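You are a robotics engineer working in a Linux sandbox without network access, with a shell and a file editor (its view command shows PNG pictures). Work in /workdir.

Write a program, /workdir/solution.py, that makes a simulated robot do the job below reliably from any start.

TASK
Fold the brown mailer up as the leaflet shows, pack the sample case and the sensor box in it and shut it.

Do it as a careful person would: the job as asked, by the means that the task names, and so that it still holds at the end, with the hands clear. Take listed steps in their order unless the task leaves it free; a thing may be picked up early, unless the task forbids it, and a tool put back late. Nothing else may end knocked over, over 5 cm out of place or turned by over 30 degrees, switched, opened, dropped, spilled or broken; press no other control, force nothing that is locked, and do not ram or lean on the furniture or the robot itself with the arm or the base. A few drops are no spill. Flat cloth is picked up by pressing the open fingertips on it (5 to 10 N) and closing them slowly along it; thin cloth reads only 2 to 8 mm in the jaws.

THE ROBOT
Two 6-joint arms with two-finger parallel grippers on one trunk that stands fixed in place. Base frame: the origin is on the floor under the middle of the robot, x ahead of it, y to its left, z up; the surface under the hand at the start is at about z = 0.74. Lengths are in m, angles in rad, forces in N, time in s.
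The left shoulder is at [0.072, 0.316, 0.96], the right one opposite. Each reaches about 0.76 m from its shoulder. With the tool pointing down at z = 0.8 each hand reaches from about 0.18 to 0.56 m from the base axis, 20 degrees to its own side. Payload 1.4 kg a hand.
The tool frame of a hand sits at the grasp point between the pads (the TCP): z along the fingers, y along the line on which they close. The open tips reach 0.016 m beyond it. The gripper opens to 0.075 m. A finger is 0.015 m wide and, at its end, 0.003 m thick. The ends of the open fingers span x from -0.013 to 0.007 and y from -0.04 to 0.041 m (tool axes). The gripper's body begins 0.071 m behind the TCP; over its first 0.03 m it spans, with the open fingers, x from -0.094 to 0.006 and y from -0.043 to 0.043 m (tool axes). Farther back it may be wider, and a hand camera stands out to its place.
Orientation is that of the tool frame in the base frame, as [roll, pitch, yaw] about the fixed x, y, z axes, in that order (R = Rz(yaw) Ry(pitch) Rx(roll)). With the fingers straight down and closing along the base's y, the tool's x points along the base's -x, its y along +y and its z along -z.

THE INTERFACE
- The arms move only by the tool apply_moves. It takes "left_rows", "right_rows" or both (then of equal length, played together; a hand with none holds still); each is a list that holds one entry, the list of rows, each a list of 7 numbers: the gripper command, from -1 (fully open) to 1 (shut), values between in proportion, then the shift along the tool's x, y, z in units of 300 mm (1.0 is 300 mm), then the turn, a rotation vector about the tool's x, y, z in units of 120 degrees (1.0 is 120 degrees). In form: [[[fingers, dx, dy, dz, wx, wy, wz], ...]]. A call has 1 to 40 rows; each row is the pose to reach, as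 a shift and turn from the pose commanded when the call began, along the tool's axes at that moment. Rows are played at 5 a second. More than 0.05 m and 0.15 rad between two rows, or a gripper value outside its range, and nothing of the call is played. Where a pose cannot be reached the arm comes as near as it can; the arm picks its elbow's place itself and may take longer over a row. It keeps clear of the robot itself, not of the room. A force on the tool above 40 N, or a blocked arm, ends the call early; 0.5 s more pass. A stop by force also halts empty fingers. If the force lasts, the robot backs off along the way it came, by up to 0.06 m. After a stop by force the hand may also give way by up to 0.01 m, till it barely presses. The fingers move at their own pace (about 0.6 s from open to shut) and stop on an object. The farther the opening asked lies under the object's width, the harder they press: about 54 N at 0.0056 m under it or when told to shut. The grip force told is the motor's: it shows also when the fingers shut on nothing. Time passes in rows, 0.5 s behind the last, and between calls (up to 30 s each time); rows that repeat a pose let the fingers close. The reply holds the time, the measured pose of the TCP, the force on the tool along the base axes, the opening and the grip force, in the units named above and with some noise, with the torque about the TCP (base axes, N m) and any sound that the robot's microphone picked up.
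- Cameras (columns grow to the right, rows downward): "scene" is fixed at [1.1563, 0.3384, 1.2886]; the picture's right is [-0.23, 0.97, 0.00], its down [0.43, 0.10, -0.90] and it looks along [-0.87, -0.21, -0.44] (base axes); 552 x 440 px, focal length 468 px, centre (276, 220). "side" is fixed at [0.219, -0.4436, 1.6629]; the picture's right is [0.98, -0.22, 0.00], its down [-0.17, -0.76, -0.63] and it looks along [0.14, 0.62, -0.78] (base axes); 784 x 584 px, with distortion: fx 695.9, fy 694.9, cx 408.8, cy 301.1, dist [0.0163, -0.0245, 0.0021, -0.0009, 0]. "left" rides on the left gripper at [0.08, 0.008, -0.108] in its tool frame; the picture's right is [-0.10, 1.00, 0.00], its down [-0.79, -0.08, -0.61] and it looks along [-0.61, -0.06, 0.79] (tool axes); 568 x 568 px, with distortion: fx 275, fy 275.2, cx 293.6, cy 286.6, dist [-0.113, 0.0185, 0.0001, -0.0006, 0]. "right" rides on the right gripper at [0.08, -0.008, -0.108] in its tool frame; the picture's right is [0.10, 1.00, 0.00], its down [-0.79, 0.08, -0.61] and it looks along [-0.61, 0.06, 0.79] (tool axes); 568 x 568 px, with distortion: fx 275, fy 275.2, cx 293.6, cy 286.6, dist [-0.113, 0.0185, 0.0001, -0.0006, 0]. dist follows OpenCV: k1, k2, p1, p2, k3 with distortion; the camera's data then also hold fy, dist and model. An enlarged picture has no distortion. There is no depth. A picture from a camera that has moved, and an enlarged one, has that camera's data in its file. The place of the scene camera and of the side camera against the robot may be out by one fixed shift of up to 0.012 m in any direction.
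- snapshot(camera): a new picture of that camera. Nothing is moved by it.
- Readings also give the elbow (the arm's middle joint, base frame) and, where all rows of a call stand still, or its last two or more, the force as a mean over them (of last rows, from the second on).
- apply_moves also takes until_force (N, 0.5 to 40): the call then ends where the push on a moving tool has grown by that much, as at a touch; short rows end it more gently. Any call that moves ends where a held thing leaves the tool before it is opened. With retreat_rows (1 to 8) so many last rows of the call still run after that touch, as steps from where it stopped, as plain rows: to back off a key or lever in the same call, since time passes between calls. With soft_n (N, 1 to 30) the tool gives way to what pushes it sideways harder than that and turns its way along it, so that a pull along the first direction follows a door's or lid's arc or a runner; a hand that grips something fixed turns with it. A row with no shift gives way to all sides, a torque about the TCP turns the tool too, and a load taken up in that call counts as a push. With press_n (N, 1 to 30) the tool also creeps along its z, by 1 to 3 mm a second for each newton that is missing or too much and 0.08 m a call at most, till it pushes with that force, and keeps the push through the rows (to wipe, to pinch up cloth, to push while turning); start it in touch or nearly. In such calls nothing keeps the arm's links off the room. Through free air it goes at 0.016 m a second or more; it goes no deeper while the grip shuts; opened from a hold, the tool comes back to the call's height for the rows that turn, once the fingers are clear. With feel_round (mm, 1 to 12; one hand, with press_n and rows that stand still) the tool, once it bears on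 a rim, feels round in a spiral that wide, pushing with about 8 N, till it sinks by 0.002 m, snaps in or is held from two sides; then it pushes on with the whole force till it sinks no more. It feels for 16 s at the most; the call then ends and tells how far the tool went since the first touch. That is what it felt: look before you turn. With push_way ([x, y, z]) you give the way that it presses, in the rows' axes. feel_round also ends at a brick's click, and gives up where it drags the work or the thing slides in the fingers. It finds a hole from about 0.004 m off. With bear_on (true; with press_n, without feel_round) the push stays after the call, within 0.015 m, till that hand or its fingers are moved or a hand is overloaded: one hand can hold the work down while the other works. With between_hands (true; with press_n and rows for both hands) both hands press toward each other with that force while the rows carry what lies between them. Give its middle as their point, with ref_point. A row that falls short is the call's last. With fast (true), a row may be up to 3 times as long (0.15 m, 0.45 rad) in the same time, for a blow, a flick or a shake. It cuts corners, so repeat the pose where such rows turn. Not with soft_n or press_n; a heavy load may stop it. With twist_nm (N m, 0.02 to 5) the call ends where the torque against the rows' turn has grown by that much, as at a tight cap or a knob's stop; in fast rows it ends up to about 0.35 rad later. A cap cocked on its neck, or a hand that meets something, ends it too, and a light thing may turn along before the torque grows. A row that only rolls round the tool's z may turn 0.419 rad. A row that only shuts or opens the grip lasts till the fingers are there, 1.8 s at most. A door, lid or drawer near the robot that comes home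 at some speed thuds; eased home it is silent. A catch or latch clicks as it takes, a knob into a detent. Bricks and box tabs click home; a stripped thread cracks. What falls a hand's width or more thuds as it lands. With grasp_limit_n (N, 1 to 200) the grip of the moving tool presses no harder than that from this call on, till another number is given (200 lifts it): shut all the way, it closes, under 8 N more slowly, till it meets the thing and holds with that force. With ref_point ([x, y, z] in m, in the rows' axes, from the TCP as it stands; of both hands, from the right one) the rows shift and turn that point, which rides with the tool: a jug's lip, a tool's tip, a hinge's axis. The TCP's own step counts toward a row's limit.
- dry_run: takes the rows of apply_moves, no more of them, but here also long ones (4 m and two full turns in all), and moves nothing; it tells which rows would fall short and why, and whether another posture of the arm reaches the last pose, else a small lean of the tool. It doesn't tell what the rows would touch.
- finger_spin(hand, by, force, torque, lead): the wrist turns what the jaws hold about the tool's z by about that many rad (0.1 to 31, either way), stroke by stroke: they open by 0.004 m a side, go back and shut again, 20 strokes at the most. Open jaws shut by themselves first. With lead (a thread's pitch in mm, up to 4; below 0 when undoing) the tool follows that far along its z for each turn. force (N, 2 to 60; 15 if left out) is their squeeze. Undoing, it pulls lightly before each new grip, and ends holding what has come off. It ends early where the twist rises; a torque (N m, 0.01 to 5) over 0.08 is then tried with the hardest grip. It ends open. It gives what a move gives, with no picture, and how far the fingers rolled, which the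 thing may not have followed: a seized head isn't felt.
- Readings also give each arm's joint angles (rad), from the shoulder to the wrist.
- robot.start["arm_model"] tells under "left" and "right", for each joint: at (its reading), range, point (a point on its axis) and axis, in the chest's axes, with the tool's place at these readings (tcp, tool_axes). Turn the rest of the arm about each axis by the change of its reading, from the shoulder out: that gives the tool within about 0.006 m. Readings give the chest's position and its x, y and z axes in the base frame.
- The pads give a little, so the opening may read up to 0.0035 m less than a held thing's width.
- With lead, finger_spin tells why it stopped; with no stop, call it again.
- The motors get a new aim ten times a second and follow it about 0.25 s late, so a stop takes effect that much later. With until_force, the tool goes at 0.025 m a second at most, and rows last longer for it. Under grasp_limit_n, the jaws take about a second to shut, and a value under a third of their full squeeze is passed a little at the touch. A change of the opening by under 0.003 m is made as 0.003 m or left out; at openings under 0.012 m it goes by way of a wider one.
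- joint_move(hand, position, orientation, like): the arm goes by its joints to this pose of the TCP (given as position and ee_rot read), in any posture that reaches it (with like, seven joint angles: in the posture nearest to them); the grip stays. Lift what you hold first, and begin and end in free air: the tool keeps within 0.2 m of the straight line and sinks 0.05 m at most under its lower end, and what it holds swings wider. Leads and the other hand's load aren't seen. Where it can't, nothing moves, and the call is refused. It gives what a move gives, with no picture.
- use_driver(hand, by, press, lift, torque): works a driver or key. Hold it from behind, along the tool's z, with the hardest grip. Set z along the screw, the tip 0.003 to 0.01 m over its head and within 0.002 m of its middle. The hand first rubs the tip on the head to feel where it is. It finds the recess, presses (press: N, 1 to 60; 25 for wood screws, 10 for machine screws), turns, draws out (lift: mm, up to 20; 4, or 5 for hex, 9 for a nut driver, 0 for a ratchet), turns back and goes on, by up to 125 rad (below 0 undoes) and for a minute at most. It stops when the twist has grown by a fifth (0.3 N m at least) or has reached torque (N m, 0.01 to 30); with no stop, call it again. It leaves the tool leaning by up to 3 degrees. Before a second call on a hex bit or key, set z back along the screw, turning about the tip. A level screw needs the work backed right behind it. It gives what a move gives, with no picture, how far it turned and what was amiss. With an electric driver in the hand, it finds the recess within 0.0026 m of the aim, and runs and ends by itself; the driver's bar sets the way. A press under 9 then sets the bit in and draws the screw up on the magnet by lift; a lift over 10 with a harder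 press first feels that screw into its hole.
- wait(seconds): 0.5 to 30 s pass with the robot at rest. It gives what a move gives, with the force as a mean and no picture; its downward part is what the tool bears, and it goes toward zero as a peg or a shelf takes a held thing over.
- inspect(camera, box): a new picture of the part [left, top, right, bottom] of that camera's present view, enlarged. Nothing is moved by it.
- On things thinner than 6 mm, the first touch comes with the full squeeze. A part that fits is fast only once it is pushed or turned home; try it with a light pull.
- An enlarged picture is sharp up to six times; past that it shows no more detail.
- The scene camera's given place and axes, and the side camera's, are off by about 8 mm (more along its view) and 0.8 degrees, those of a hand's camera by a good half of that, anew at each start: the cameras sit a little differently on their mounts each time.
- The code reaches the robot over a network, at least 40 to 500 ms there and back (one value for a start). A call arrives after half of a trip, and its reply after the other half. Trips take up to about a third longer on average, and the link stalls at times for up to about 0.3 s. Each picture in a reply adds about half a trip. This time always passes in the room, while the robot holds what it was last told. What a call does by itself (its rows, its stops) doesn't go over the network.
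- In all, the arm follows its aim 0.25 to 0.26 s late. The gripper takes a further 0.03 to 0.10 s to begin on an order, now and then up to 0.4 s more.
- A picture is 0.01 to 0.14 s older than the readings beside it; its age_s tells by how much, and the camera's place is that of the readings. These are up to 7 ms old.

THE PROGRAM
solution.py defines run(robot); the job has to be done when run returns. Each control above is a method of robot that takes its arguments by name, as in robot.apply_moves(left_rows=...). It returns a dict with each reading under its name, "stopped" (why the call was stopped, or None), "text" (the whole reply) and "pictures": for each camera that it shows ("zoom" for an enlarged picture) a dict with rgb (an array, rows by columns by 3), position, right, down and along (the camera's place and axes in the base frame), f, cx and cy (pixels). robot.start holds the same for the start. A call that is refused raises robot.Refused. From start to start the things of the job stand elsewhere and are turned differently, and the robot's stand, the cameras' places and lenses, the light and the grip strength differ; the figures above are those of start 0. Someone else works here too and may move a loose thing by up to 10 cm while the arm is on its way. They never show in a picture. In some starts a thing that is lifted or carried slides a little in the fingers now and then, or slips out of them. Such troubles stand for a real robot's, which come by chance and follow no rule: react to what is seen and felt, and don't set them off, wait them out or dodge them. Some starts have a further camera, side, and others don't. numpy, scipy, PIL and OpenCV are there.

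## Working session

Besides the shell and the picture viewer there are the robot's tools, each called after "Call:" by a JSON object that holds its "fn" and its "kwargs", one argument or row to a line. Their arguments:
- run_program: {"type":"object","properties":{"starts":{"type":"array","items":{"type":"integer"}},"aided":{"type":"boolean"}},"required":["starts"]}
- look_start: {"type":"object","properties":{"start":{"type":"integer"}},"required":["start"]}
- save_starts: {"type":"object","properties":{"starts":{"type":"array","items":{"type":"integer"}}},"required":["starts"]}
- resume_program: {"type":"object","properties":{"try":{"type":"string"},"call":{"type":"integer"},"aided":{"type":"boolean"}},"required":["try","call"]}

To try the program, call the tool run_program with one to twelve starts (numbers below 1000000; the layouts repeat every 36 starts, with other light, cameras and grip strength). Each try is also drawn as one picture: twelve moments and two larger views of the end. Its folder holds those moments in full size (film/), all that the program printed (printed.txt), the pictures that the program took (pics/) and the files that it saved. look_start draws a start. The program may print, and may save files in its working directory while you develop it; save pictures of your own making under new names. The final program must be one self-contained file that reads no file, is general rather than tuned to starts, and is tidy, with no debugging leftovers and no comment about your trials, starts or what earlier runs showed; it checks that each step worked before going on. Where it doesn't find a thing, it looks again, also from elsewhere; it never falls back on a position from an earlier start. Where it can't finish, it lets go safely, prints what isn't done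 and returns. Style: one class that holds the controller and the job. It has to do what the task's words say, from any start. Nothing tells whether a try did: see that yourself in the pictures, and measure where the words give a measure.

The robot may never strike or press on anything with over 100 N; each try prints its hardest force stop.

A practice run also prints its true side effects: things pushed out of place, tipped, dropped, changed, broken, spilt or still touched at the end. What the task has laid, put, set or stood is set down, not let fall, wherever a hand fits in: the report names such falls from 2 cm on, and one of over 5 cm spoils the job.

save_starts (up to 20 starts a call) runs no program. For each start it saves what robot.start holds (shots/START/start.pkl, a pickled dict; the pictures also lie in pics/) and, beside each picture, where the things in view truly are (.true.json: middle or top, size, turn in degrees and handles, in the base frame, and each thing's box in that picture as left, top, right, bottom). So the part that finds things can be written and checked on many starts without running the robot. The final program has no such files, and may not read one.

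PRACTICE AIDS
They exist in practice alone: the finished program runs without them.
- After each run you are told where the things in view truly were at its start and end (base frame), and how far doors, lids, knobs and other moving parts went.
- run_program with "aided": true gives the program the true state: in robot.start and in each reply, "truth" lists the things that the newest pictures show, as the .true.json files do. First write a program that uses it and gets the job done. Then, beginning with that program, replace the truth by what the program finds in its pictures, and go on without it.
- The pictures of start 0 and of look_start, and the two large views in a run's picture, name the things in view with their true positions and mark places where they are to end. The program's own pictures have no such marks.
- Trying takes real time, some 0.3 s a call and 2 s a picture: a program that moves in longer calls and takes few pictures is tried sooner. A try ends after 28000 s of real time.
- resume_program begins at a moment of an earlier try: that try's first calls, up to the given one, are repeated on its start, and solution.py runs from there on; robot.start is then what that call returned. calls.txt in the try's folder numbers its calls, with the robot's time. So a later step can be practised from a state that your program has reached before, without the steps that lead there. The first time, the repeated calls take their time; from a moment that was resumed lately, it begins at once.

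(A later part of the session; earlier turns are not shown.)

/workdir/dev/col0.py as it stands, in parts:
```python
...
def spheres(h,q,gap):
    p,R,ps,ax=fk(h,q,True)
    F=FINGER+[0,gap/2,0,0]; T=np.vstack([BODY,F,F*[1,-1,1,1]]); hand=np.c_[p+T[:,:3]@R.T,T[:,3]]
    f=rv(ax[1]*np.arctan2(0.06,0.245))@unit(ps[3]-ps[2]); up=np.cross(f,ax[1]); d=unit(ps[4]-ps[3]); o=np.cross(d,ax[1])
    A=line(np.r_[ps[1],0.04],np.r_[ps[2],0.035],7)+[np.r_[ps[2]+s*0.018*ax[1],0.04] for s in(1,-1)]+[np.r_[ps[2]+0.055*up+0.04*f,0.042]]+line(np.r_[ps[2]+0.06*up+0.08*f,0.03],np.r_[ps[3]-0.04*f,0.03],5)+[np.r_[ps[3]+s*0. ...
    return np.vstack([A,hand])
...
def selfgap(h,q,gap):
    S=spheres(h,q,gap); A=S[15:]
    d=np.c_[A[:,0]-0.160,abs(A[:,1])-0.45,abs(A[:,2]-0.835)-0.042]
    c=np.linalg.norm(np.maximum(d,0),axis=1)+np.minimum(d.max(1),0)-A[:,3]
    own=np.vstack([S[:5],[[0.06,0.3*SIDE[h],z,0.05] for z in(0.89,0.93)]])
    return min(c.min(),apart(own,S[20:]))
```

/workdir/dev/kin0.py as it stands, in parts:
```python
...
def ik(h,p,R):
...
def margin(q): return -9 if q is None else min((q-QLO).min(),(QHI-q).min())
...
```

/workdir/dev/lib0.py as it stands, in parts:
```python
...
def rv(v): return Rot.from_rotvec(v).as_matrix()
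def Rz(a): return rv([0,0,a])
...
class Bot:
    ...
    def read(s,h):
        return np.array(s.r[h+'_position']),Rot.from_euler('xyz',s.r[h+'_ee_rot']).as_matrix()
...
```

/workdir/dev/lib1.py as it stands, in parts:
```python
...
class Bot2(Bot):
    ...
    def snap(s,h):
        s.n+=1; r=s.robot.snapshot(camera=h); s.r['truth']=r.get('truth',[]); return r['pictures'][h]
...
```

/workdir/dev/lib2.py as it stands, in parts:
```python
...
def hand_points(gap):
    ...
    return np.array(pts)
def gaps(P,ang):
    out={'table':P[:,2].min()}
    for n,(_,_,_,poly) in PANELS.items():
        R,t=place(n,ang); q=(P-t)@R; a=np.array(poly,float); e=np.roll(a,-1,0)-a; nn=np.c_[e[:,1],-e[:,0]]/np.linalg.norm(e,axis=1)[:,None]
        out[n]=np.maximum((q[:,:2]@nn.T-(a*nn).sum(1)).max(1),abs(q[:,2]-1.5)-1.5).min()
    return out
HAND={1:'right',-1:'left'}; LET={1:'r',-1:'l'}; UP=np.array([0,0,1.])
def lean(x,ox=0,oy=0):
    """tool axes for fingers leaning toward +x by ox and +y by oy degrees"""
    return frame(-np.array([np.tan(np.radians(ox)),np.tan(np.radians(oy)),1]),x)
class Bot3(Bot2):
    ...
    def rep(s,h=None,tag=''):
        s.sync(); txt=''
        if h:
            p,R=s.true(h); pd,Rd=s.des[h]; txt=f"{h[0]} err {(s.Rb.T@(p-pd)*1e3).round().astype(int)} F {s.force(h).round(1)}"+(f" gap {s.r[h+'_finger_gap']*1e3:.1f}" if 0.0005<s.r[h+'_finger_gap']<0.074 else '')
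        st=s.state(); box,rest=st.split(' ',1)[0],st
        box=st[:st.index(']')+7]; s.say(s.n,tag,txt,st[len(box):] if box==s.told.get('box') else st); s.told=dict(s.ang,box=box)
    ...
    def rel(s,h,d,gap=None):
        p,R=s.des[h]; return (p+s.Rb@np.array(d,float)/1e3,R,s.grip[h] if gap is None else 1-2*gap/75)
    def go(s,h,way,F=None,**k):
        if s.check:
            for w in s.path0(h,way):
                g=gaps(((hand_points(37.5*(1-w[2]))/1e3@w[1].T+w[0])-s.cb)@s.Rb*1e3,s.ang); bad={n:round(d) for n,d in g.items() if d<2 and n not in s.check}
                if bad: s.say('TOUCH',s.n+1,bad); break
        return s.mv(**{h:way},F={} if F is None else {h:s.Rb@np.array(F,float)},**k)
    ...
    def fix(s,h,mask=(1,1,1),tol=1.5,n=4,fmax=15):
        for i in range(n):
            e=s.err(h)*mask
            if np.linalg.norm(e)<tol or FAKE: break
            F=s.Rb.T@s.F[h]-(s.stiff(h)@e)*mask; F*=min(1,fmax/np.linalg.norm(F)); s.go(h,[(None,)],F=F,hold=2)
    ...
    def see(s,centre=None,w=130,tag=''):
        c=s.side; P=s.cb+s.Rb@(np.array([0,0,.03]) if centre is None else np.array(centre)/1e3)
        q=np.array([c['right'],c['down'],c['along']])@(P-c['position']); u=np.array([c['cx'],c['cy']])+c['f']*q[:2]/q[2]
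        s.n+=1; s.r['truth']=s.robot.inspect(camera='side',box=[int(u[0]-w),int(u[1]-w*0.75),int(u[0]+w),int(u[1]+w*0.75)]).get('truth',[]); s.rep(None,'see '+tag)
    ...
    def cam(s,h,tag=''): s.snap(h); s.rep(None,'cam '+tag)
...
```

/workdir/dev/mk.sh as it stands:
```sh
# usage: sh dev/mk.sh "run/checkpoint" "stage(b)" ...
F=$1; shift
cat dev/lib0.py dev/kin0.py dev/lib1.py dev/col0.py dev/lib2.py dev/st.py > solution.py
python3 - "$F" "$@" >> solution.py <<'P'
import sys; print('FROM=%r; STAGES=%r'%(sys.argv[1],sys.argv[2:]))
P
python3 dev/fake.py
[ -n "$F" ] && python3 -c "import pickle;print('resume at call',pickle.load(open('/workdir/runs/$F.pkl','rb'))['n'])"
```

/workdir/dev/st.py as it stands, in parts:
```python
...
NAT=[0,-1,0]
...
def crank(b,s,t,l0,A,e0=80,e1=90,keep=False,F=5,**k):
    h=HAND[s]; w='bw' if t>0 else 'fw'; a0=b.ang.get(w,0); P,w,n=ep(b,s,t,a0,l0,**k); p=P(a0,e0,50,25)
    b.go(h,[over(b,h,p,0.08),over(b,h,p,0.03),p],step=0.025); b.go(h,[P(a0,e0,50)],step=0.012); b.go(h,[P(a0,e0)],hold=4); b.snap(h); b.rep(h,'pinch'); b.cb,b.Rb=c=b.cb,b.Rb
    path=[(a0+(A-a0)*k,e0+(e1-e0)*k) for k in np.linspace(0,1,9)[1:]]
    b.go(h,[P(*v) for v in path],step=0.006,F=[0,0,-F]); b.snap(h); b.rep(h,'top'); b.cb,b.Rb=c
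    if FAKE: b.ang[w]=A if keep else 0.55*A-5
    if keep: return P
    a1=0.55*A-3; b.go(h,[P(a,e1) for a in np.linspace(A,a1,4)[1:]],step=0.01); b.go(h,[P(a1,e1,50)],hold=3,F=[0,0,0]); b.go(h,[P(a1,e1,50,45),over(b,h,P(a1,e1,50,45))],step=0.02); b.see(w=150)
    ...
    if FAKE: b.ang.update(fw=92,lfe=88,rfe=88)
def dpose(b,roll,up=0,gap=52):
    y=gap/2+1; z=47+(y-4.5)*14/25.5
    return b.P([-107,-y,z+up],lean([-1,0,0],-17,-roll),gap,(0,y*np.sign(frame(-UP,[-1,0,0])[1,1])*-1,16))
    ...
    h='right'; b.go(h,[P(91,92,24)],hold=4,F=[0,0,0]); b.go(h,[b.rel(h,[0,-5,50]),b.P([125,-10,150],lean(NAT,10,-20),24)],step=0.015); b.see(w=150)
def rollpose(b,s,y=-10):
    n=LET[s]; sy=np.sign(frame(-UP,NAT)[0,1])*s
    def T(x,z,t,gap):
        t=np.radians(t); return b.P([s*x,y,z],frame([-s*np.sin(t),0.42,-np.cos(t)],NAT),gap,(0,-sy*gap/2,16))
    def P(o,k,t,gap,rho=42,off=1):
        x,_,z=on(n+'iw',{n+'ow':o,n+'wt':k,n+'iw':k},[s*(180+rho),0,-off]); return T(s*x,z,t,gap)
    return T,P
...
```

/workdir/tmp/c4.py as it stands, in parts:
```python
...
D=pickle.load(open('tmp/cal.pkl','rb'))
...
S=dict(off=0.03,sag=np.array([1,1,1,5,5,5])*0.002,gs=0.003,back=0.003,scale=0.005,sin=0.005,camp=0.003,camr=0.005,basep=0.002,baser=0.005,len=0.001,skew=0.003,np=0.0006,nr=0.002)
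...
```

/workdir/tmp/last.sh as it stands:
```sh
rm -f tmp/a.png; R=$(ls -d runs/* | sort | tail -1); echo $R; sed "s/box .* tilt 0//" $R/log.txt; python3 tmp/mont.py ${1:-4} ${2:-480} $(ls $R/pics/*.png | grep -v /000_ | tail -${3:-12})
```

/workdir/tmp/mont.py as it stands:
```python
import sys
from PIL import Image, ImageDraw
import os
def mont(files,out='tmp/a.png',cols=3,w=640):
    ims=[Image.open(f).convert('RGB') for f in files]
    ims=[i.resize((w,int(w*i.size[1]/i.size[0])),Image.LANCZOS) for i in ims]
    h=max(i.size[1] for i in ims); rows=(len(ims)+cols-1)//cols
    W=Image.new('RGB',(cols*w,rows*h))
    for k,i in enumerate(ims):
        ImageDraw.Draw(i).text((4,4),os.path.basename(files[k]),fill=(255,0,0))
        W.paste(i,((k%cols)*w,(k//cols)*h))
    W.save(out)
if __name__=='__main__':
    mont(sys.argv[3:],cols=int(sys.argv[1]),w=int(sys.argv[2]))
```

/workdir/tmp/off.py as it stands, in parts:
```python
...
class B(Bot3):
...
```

View /workdir/tmp/a.png

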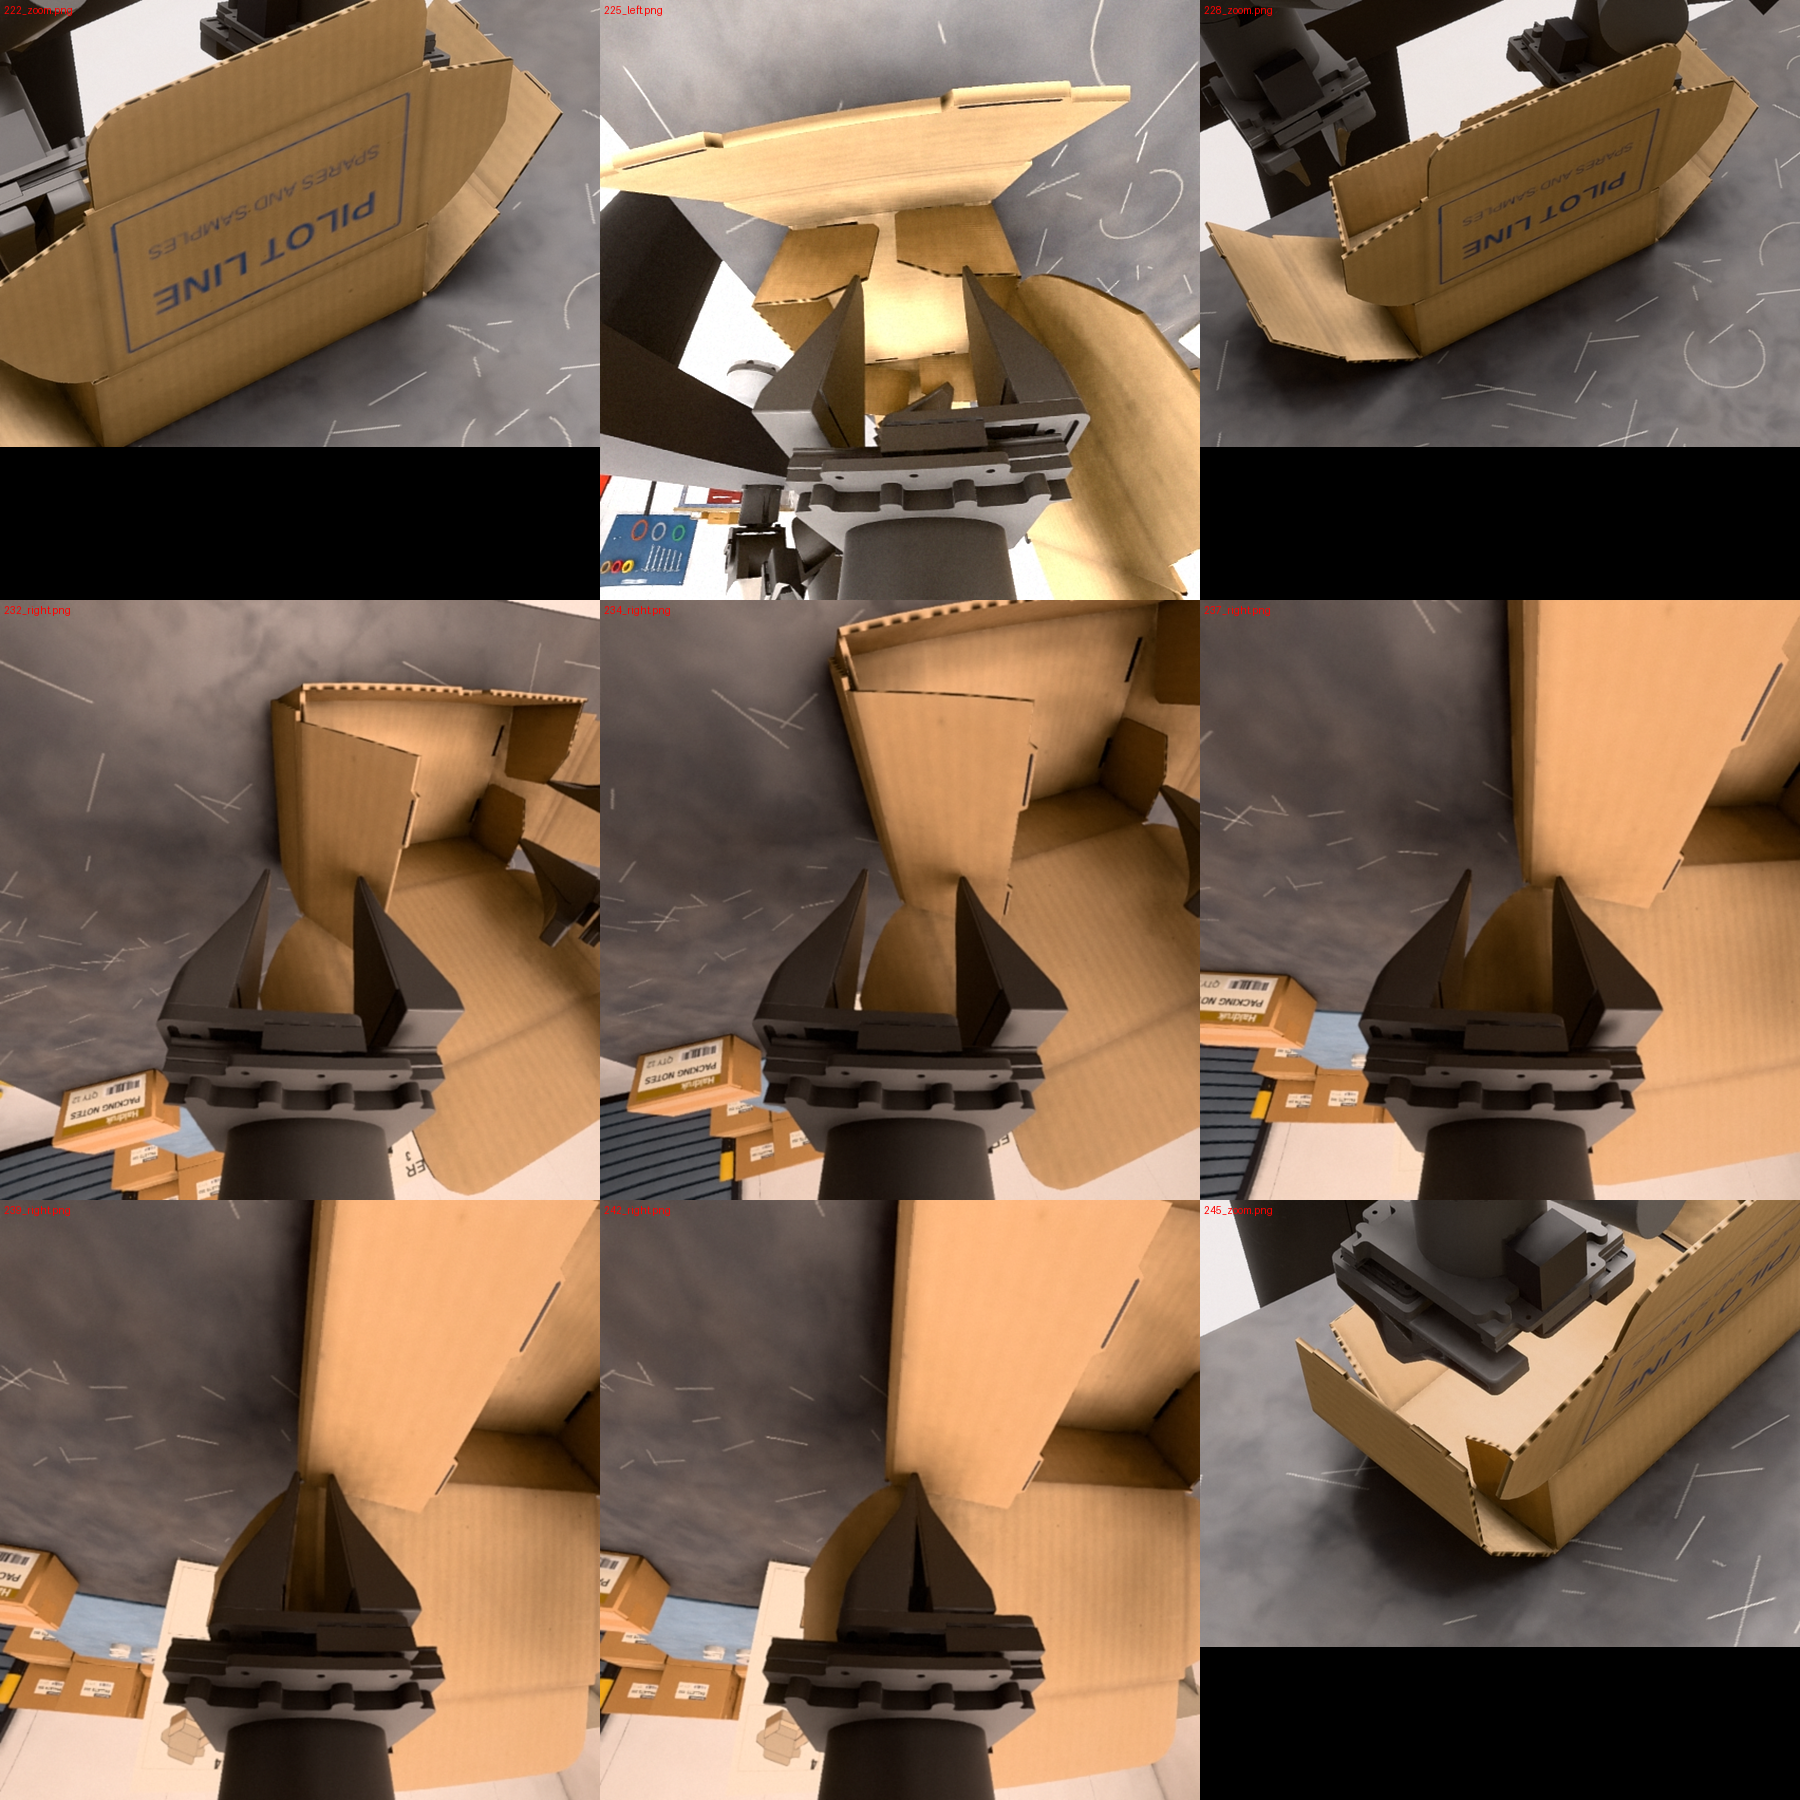

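```bash
cd /workdir; python3 - <<'E'
s=open('dev/lib2.py').read()
s=s.replace("def gaps(P,ang):\n    out={'table':P[:,2].min()}","def gaps(P,ang,rad=0):\n    out={'table':(P[:,2]-rad).min()}")
s=s.replace("out[n]=np.maximum((q[:,:2]@nn.T-(a*nn).sum(1)).max(1),abs(q[:,2]-1.5)-1.5).min()","d=np.c_[(q[:,:2]@nn.T-(a*nn).sum(1)).max(1),abs(q[:,2]-1.5)-1.5]; out[n]=(np.linalg.norm(np.maximum(d,0),axis=1)+np.minimum(d.max(1),0)-rad).min()")
s=s.replace("g=gaps(((hand_points(37.5*(1-w[2]))/1e3@w[1].T+w[0])-s.cb)@s.Rb*1e3,s.ang); bad","g=allgaps(s,h,w,s.ang); bad")
s=s.replace("HAND={1:","""def allgaps(b,h,w,ang):
    P=hand_points(37.5*(1-w[2]))/1e3@w[1].T+w[0]; S=spheres(h,ik(h,*w[:2]),0)[10:20]
    return gaps((np.vstack([P,S[:,:3]])-b.cb)@b.Rb*1e3,ang,np.r_[np.zeros(len(P)),S[:,3]*1e3])
HAND={1:""")
open('dev/lib2.py','w').write(s)
s=open('dev/st.py').read()
a=s.index('def dpose'); e=s.index('def rollpose')
s=s[:a]+'''def dpose(b,roll,up=0,gap=72,tilt=24,yaw=0,dy=0,s=-1):
    R=rv([np.radians(roll),0,0])@Rz(np.radians(yaw))@lean([-s,0,0],s*tilt,0); sy=-np.sign(R[1,1])
    return b.P([s*107,-gap/2-2+dy,60+up],R,gap,(-19.6,sy*(gap/2+2),1.4))
def reup(b):
    h='right'; p,R=b.des[h]; O=b.cb+b.Rb@[0,-0.0665,0]; D=rv(b.Rb@[-np.radians(4),0,0]); b.go(h,[(O+D@(p-O),D@R)],F=[0,0,-10],hold=3); b.cam(h); b.rep(h)
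def dfirst(b):
    h='left'; b.go(h,[b.rel(h,[-60,0,30]),dpose(b,14,90),dpose(b,14,20)],step=0.025); b.fix(h,(1,1,0)); b.snap(h); b.rep(h,'over')
    b.go(h,[dpose(b,14,0)],step=0.004); b.go(h,[(None,)],F=[0,0,-12],hold=3); b.rep(h,'press')
    h='right'; b.go(h,[b.rel(h,[0,0,0],50)],F=[0,0,0],hold=3); b.go(h,[b.rel(h,[25,0,70])],step=0.02); b.see([-60,0,40],110); b.cam('left')
def dsecond(b):
    P=crank(b,1,1,11,91,75,92,keep=True,d=30,r=43); h='left'; b.cam(h)
    b.go(h,[dpose(b,0)],turn=0.04,F=[0,0,-24],hold=3); b.snap(h); b.rep(h,'both')
    h='right'; b.go(h,[P(91,92,24)],hold=4,F=[0,0,0]); b.go(h,[b.rel(h,[0,-5,50]),b.P([125,-10,150],lean(NAT,10,-20),24)],step=0.015); b.cam(h); b.cam('left'); b.rep('left',str(b.ang))
'''+s[e:]
open('dev/st.py','w').write(s)
E
cat > tmp/o1.py <<'E'
exec(open('/workdir/tmp/off.py').read())
ang=dict(fw=90,bw=90,lfe=88,lbe=88,rfe=88,rbe=88,low=43,lwt=3,liw=6,row=43)
for X in(0.36,0.39):
  b=B(X)
  for tilt in(15,24,32):
    for roll in(14,0):
        w=dpose(b,roll,tilt=tilt); q=ik('left',*w[:2]); g=allgaps(b,'left',w,ang)
        print(X,tilt,roll,q.round(2),round(margin(q),2),round(selfgap('left',q,0.072)*1e3),{n:round(d) for n,d in g.items() if d<15})
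E
python3 tmp/o1.py
```

```text
0.36 15 14 [0.45 0.28 2.35 0.18 1.44 2.01] 0.05 126 {'lfe': 0, 'lbe': 13, 'liw': 0}
0.36 15 0 [0.4  0.44 2.11 0.49 1.33 1.98] 0.08 139 {'lid': 4, 'lfe': 0, 'lbe': 0, 'liw': 0, 'llw': 4}
0.36 24 14 [0.37 0.3  2.4  0.06 1.27 1.95] 0.11 126 {'lfe': 1, 'lbe': 15, 'liw': -1}
0.36 24 0 [0.33 0.44 2.18 0.38 1.18 1.93] 0.13 139 {'lid': 9, 'lfe': 1, 'lbe': 1, 'liw': -1, 'llw': 4}
0.36 32 14 [ 0.3   0.33  2.44 -0.04  1.11  1.9 ] 0.16 126 {'lfe': 1, 'liw': -1}
0.36 32 0 [0.27 0.46 2.23 0.29 1.03 1.89] 0.17 139 {'lid': 14, 'lfe': 1, 'lbe': 1, 'liw': -1, 'llw': 4}
0.39 15 14 [0.41 0.36 2.22 0.23 1.43 1.97] 0.09 156 {'lfe': 0, 'lbe': 13, 'liw': 0}
0.39 15 0 [0.36 0.52 1.98 0.55 1.33 1.95] 0.11 169 {'lid': 4, 'lfe': 0, 'lbe': 0, 'liw': 0, 'llw': 4}
0.39 24 14 [0.34 0.38 2.28 0.12 1.25 1.91] 0.15 156 {'lfe': 1, 'lbe': 15, 'liw': -1}
0.39 24 0 [0.3  0.52 2.04 0.45 1.17 1.9 ] 0.16 169 {'lid': 9, 'lfe': 1, 'lbe': 1, 'liw': -1, 'llw': 4}
0.39 32 14 [0.27 0.41 2.31 0.03 1.1  1.87] 0.19 156 {'lfe': 1, 'liw': -1}
0.39 32 0 [0.25 0.54 2.08 0.36 1.03 1.86] 0.2 169 {'lid': 14, 'lfe': 1, 'lbe': 1, 'liw': -1, 'llw': 4}
```

```bash
cd /workdir; sed -i 's/P(91,92,24)\],hold=4,F=\[0,0,0\])/P(91,92,24)],hold=4,F=[0,0,0])/' dev/st.py; sh dev/mk.sh "038_start14/carryright036" "reup(b)" "dfirst(b)" "dsecond(b)"
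```

```text
== reup(b)
== dfirst(b)
== dsecond(b)

resume at call 163
```

Call:
{"fn": "resume_program", "kwargs": {
  "try": "038_start14",
  "call": 163,
  "aided": true
}}

```text
start 14: the program ran to its end; ended at 381 s after 27 calls; force stops 0; side effects: mailer left front ear is still touched; mailer left dust is still touched; mailer left back ear is still touched; picture: runs/040_start14/film.png
truly, at the start (base frame, m): brown mailer middle [0.366, 0.078, 0.741], turned -94.0 degrees; sample case middle [0.484, 0.337, 0.749], turned -36.0 degrees; brown mailer inside top [0.37, 0.078, 0.743], turned -94.0 degrees; sensor box middle [0.458, -0.275, 0.75], turned -55.0 degrees; brown mailer right wall top middle [0.352, -0.098, 0.741], turned to 0.0 degrees (shut 90.0, open 0.0); brown mailer right outer wall middle [0.355, -0.062, 0.741], turned to 0.0 degrees (shut 90.0, open 0.0); brown mailer right inner wall middle [0.349, -0.133, 0.741], turned to 0.0 degrees (shut 90.0, open 0.0); brown mailer right front ear middle [0.258, -0.049, 0.741], turned to -0.0 degrees (shut 90.0, open 0.0); brown mailer right back ear middle [0.453, -0.063, 0.741], turned to 0.0 degrees (shut 90.0, open 0.0); brown mailer front wall middle [0.267, 0.086, 0.741], turned to 0.0 degrees (shut 90.0, open 0.0); brown mailer back wall middle [0.465, 0.071, 0.741], turned to -0.0 degrees (shut 90.0, open 0.0); brown mailer right lid wing middle [0.554, -0.058, 0.741], turned to 0.0 degrees (shut 90.0, open 0.0); brown mailer left inner wall middle [0.382, 0.29, 0.741], turned to 0.0 degrees (shut 90.0, open 0.0); brown mailer lid middle [0.562, 0.063, 0.741], turned to -0.0 degrees (shut 90.0, open 0.0); brown mailer left front ear middle [0.278, 0.22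, 0.741], turned to -0.0 degrees (shut 90.0, open 0.0); brown mailer left wall top middle [0.379, 0.255, 0.741], turned to 0.0 degrees (shut 90.0, open 0.0)
truly, at the end (base frame, m): brown mailer middle [0.358, 0.001, 0.742], turned -93.0 degrees; sample case middle [0.397, 0.453, 0.749], turned 1.0 degrees; brown mailer inside top [0.362, 0.001, 0.743], turned -93.0 degrees; sensor box middle [0.356, -0.441, 0.75], turned 1.0 degrees; brown mailer left back ear middle [0.401, 0.101, 0.773], turned to 94.5 degrees (shut 90.0, open 0.0); brown mailer left front ear middle [0.329, 0.109, 0.772], turned to 87.6 degrees (shut 90.0, open 0.0); brown mailer left outer wall middle [0.366, 0.136, 0.761], turned to 36.3 degrees (shut 90.0, open 0.0); brown mailer left wall top middle [0.368, 0.164, 0.782], turned to 3.9 degrees (shut 90.0, open 0.0); brown mailer right lid wing middle [0.418, -0.124, 0.873], turned to 1.2 degrees (shut 90.0, open 0.0); brown mailer left lid wing middle [0.434, 0.118, 0.873], turned to -1.8 degrees (shut 90.0, open 0.0); brown mailer left inner wall middle [0.37, 0.188, 0.808], turned to 7.6 degrees (shut 90.0, open 0.0); brown mailer right inner wall middle [0.347, -0.183, 0.811], turned to 8.7 degrees (shut 90.0, open 0.0); brown mailer back wall middle [0.425, -0.003, 0.774], turned to 90.1 degrees (shut 90.0, open 0.0); brown mailer front wall middle [0.293, 0.005, 0.774], turned to 91.3 degrees (shut 90.0, open 0.0); brown mailer lid middle [0.426, -0.003, 0.872], turned to -1.5 degrees (shut 90.0, open 0.0); brown mailer right wall top middle [0.349, -0.161, 0.784], turned to 5.0 degrees (shut 90.0, open 0.0)
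truly, parts that move: brown mailer right wall top turns from 90 (shut) to 0 (open) degrees: 0 at the start, 0 to 5 on the way, 5 at the end; brown mailer right outer wall turns from 90 (shut) to 0 (open) degrees: 0 at the start, 0 to 37.9 on the way, 37.9 at the end; brown mailer right inner wall turns from 90 (shut) to 0 (open) degrees: 0 at the start, 0 to 8.7 on the way, 8.7 at the end; brown mailer right front ear turns from 90 (shut) to 0 (open) degrees: -0 at the start, -0 to 88.2 on the way, 87.8 at the end; brown mailer right back ear turns from 90 (shut) to 0 (open) degrees: 0 at the start, 0 to 91.5 on the way, 86.2 at the end; brown mailer front wall turns from 90 (shut) to 0 (open) degrees: 0 at the start, 0 to 92 on the way, 91.3 at the end; brown mailer back wall turns from 90 (shut) to 0 (open) degrees: -0 at the start, -0 to 90.1 on the way, 90.1 at the end; brown mailer right lid wing turns from 90 (shut) to 0 (open) degrees: 0 at the start, 0 to 1.2 on the way, 1.2 at the end
```

```bash
cd /workdir; sh tmp/last.sh 4 480 12
```

```text
runs/040_start14
== reup(b)
165 cam   box [364.   2.] -91.0 rfe=86 lfe=87 fw=90
165  r err [-2 22  3] F [-1.1 -2.6 -9.6] gap 2.6  
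CHECKPOINT reup 165
== dfirst(b)
171 over l err [ 1 -4 -8] F [-2.1 -0.7  3.7] gap 72.2  liw=8 lwt=4 low=38
173 press l err [2 3 0] F [ -1.1  -0.9 -10.2] gap 71.5  low=36
176 see    
177 cam    
CHECKPOINT dfirst 177
== dsecond(b)
181 pinch r err [-1 -1 -3] F [ 0.  -0.3 -0.5] gap 2.0 box [363.   1.] -91.0 rbe=75
183 top r err [ 5 -4 -3] F [-0.2  0.  -3.4] gap 2.2 box [359.   1.] -93.0 rbe=92 lbe=85
184 cam    
186 both l err [ 3  1 -5] F [ -4.4  -1.1 -15.7] gap 72.2  lbe=95 llw=-2
189 cam   box [358.   1.] -93.0 bw=90
190 cam    
190 {'riw': 8.7, 'rwt': 5.0, 'rbe': 91.5, 'row': 37.9, 'rlw': 1.2, 'rfe': 87.8, 'liw': 7.6, 'bw': 90.1, 'lid': -1.5, 'lfe': 87.6, 'lwt': 3.9, 'low': 36.3, 'lbe': 94.5, 'llw': -1.8, 'flap': 0.0, 'fw': 91.3} l err [ 1  0 -4] F [ -3.2  -0.7 -17.2] gap 72.2  
CHECKPOINT dsecond 190
```

View /workdir/tmp/a.png

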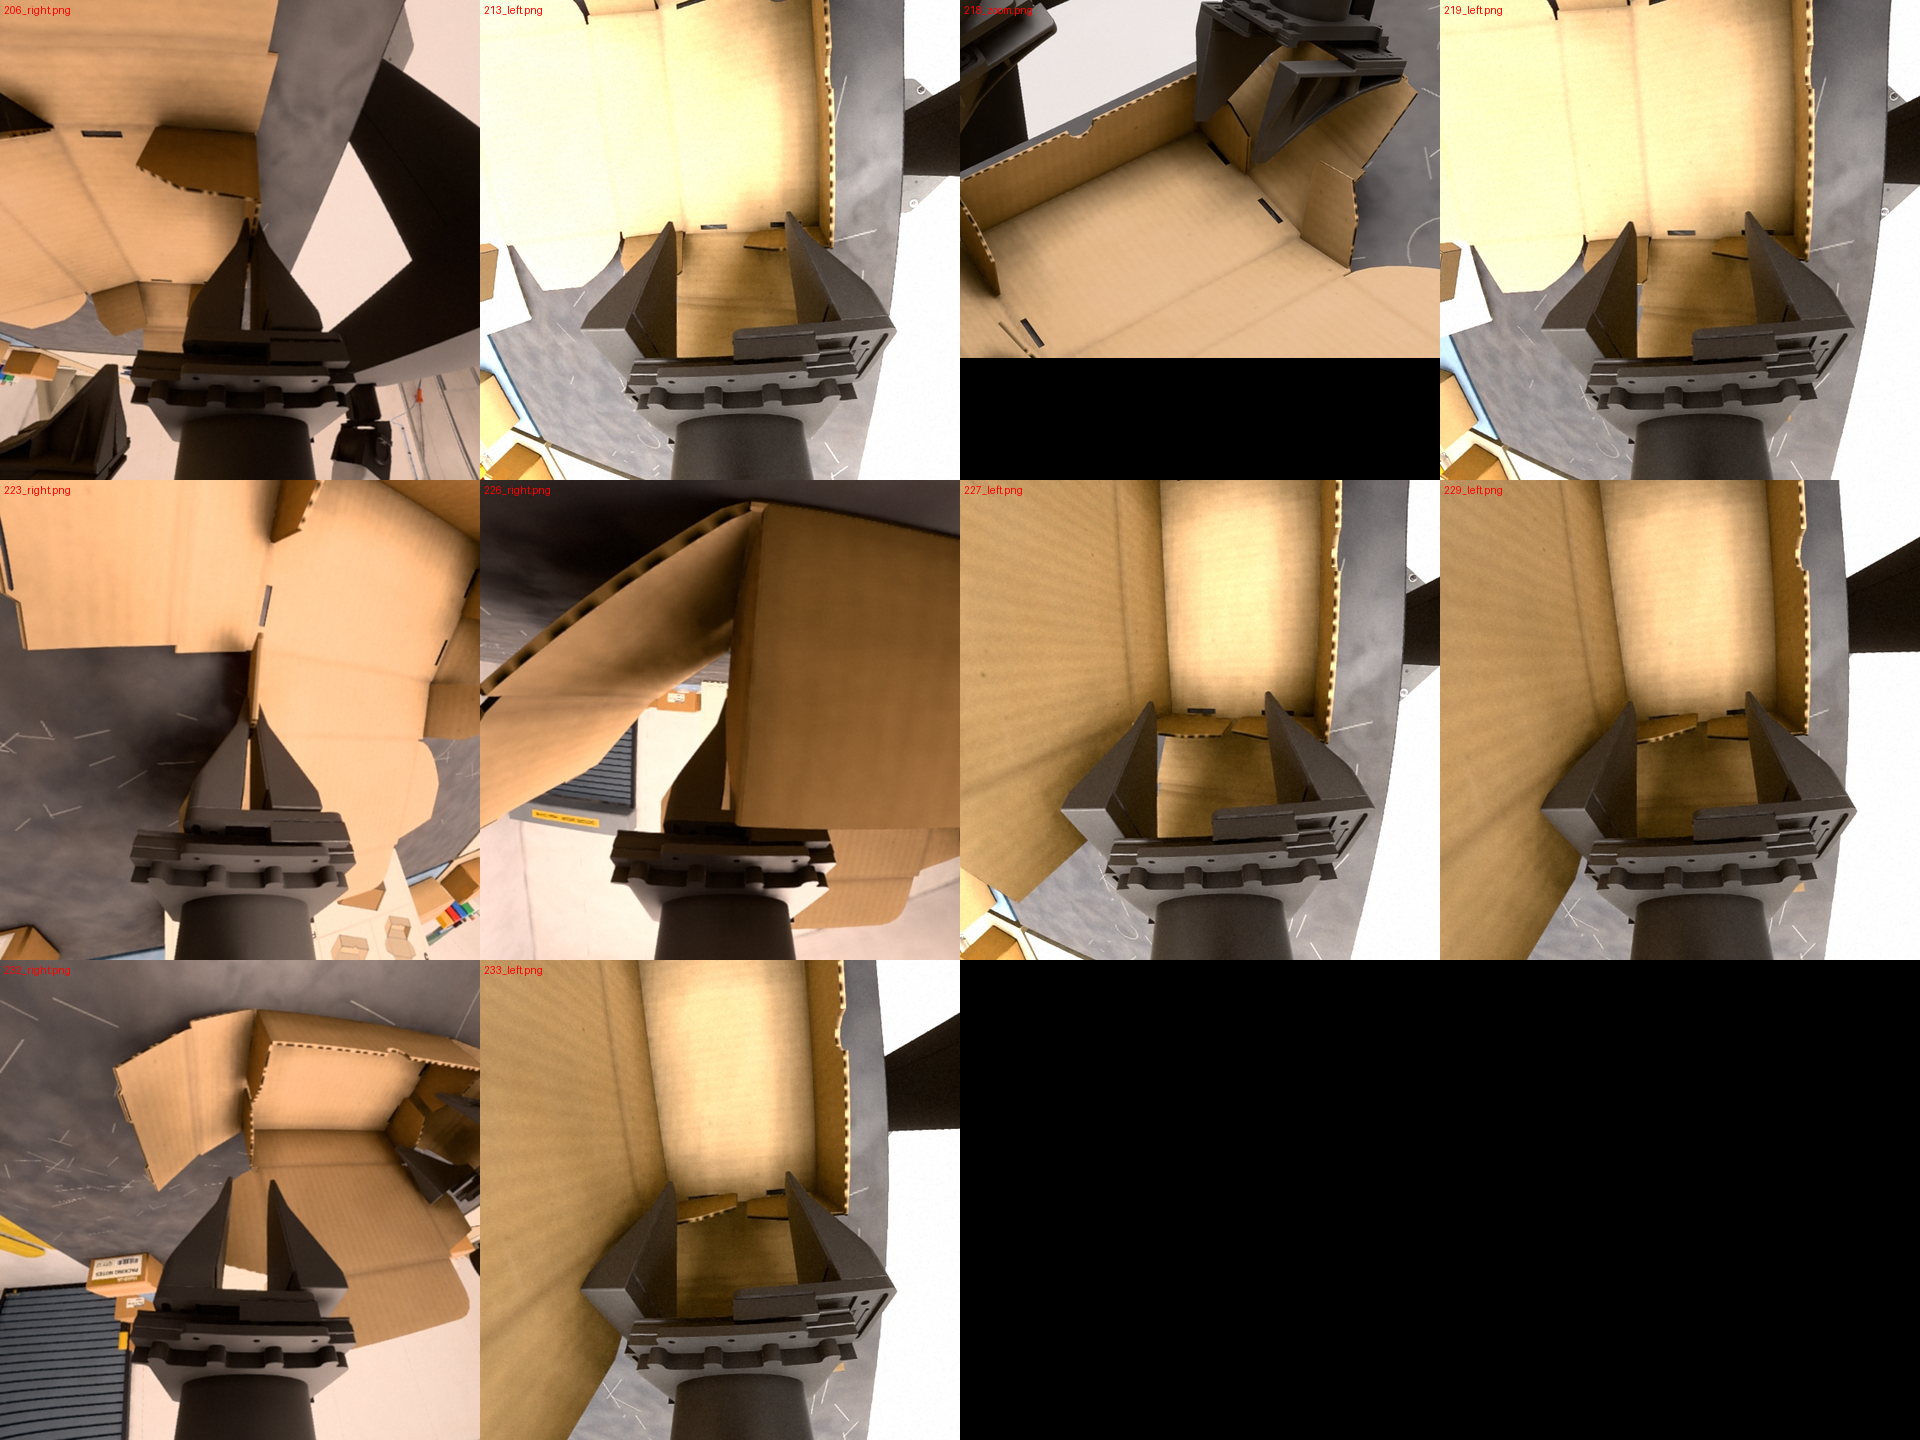

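```bash
cd /workdir; sh dev/mk.sh "040_start14/dsecond" "roll(b,1)"
```

```text
== roll(b,1)
CLEARBODY 202 right 7

resume at call 190
```

Call:
{"fn": "resume_program", "kwargs": {
  "try": "040_start14",
  "call": 190,
  "aided": true
}}

```text
start 14: the program ran to its end; ended at 406 s after 16 calls; force stops 0; side effects: mailer left front ear is still touched; mailer left inner is still touched; picture: runs/041_start14/film.png
truly, at the start (base frame, m): brown mailer middle [0.366, 0.078, 0.741], turned -94.0 degrees; sample case middle [0.484, 0.337, 0.749], turned -36.0 degrees; brown mailer inside top [0.37, 0.078, 0.743], turned -94.0 degrees; sensor box middle [0.458, -0.275, 0.75], turned -55.0 degrees; brown mailer right wall top middle [0.352, -0.098, 0.741], turned to 0.0 degrees (shut 90.0, open 0.0); brown mailer right outer wall middle [0.355, -0.062, 0.741], turned to 0.0 degrees (shut 90.0, open 0.0); brown mailer right inner wall middle [0.349, -0.133, 0.741], turned to 0.0 degrees (shut 90.0, open 0.0); brown mailer right front ear middle [0.258, -0.049, 0.741], turned to -0.0 degrees (shut 90.0, open 0.0); brown mailer right back ear middle [0.453, -0.063, 0.741], turned to 0.0 degrees (shut 90.0, open 0.0); brown mailer front wall middle [0.267, 0.086, 0.741], turned to 0.0 degrees (shut 90.0, open 0.0); brown mailer back wall middle [0.465, 0.071, 0.741], turned to -0.0 degrees (shut 90.0, open 0.0); brown mailer right lid wing middle [0.554, -0.058, 0.741], turned to 0.0 degrees (shut 90.0, open 0.0); brown mailer left inner wall middle [0.382, 0.29, 0.741], turned to 0.0 degrees (shut 90.0, open 0.0); brown mailer lid middle [0.562, 0.063, 0.741], turned to -0.0 degrees (shut 90.0, open 0.0); brown mailer left front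 ear middle [0.278, 0.22, 0.741], turned to -0.0 degrees (shut 90.0, open 0.0); brown mailer left wall top middle [0.379, 0.255, 0.741], turned to 0.0 degrees (shut 90.0, open 0.0)
truly, at the end (base frame, m): brown mailer middle [0.358, 0.0, 0.741], turned -94.0 degrees; sample case middle [0.397, 0.453, 0.749], turned 1.0 degrees; brown mailer inside top [0.361, 0.0, 0.743], turned -94.0 degrees; sensor box middle [0.356, -0.441, 0.75], turned 1.0 degrees; brown mailer left front ear middle [0.325, 0.112, 0.775], turned to 81.7 degrees (shut 90.0, open 0.0); brown mailer left outer wall middle [0.367, 0.134, 0.761], turned to 37.1 degrees (shut 90.0, open 0.0); brown mailer left back ear middle [0.435, 0.111, 0.783], turned to 67.5 degrees (shut 90.0, open 0.0); brown mailer left wall top middle [0.369, 0.162, 0.783], turned to 3.8 degrees (shut 90.0, open 0.0); brown mailer right inner wall middle [0.348, -0.126, 0.816], turned to 53.8 degrees (shut 90.0, open 0.0); brown mailer left inner wall middle [0.371, 0.186, 0.809], turned to 7.5 degrees (shut 90.0, open 0.0); brown mailer front wall middle [0.288, 0.005, 0.774], turned to 84.4 degrees (shut 90.0, open 0.0); brown mailer right wall top middle [0.347, -0.152, 0.793], turned to 40.9 degrees (shut 90.0, open 0.0); brown mailer back wall middle [0.447, -0.007, 0.765], turned to 44.9 degrees (shut 90.0, open 0.0); brown mailer right front ear middle [0.31, -0.106, 0.776], turned to 81.9 degrees (shut 90.0, open 0.0); brown mailer right outer wall middle [0.348, -0.13, 0.766], turned to 47.8 degrees (shut 90.0, open 0.0); brown mailer right back ear middle [0.417, -0.118, 0.784], turned to 74.6 degrees (shut 90.0, open 0.0)
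truly, parts that move: brown mailer right wall top turns from 90 (shut) to 0 (open) degrees: 0 at the start, 0 to 98.3 on the way, 40.9 at the end; brown mailer right outer wall turns from 90 (shut) to 0 (open) degrees: 0 at the start, 0 to 90.4 on the way, 47.8 at the end; brown mailer right inner wall turns from 90 (shut) to 0 (open) degrees: 0 at the start, 0 to 111.4 on the way, 53.8 at the end; brown mailer right front ear turns from 90 (shut) to 0 (open) degrees: -0 at the start, -0 to 90 on the way, 81.9 at the end; brown mailer right back ear turns from 90 (shut) to 0 (open) degrees: 0 at the start, 0 to 91.5 on the way, 74.6 at the end; brown mailer front wall turns from 90 (shut) to 0 (open) degrees: 0 at the start, 0 to 92 on the way, 84.4 at the end; brown mailer back wall turns from 90 (shut) to 0 (open) degrees: -0 at the start, -0 to 90.2 on the way, 44.9 at the end; brown mailer right lid wing turns from 90 (shut) to 0 (open) degrees: 0 at the start, 0 to 1.2 on the way, 1.2 at the end
```

```bash
cd /workdir; sh tmp/last.sh 3 480 12
```

```text
runs/041_start14
== roll(b,1)
194 upright r err [ 4  0 -4] F [-0.8 -0.3 -0.5] gap 44.9 box [358.   1.] -94.0 riw=24 rwt=18 row=90 rfe=90
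196 level r err [ 4  2 -3] F [-1.5 -0.4 -2.3] gap 48.0  riw=28 rwt=66
198 down r err [ 0 -1 -1] F [ 0.3 -0.2 -2. ] gap 42.2 box [358.   2.] -94.0 riw=41 rwt=98
   > stopped in row 8 (right hand): the held thing left the tool; the commanded pose is now the measured one
200 near r err [ 0  0 -1] F [ 0.3 -0.2  0.4] gap 13.6  riw=106 rwt=70 lbe=92
201 squeeze r err [ 1 -1 -1] F [ 0.1 -0.1 -0.2] gap 8.4 box [358.   3.] -94.0 riw=111 bw=85 lfe=85 lbe=80
CLEARBODY 202 right 6
203 push r err [ 0 -2 -1] F [  0.5  -0.2 -12.2] gap 8.4  lbe=78
206 cam   box [358.   0.] -94.0 riw=54 rwt=41 rbe=75 row=48 rfe=82 bw=45 lfe=82 lbe=68 fw=84
CHECKPOINT roll1 206
```

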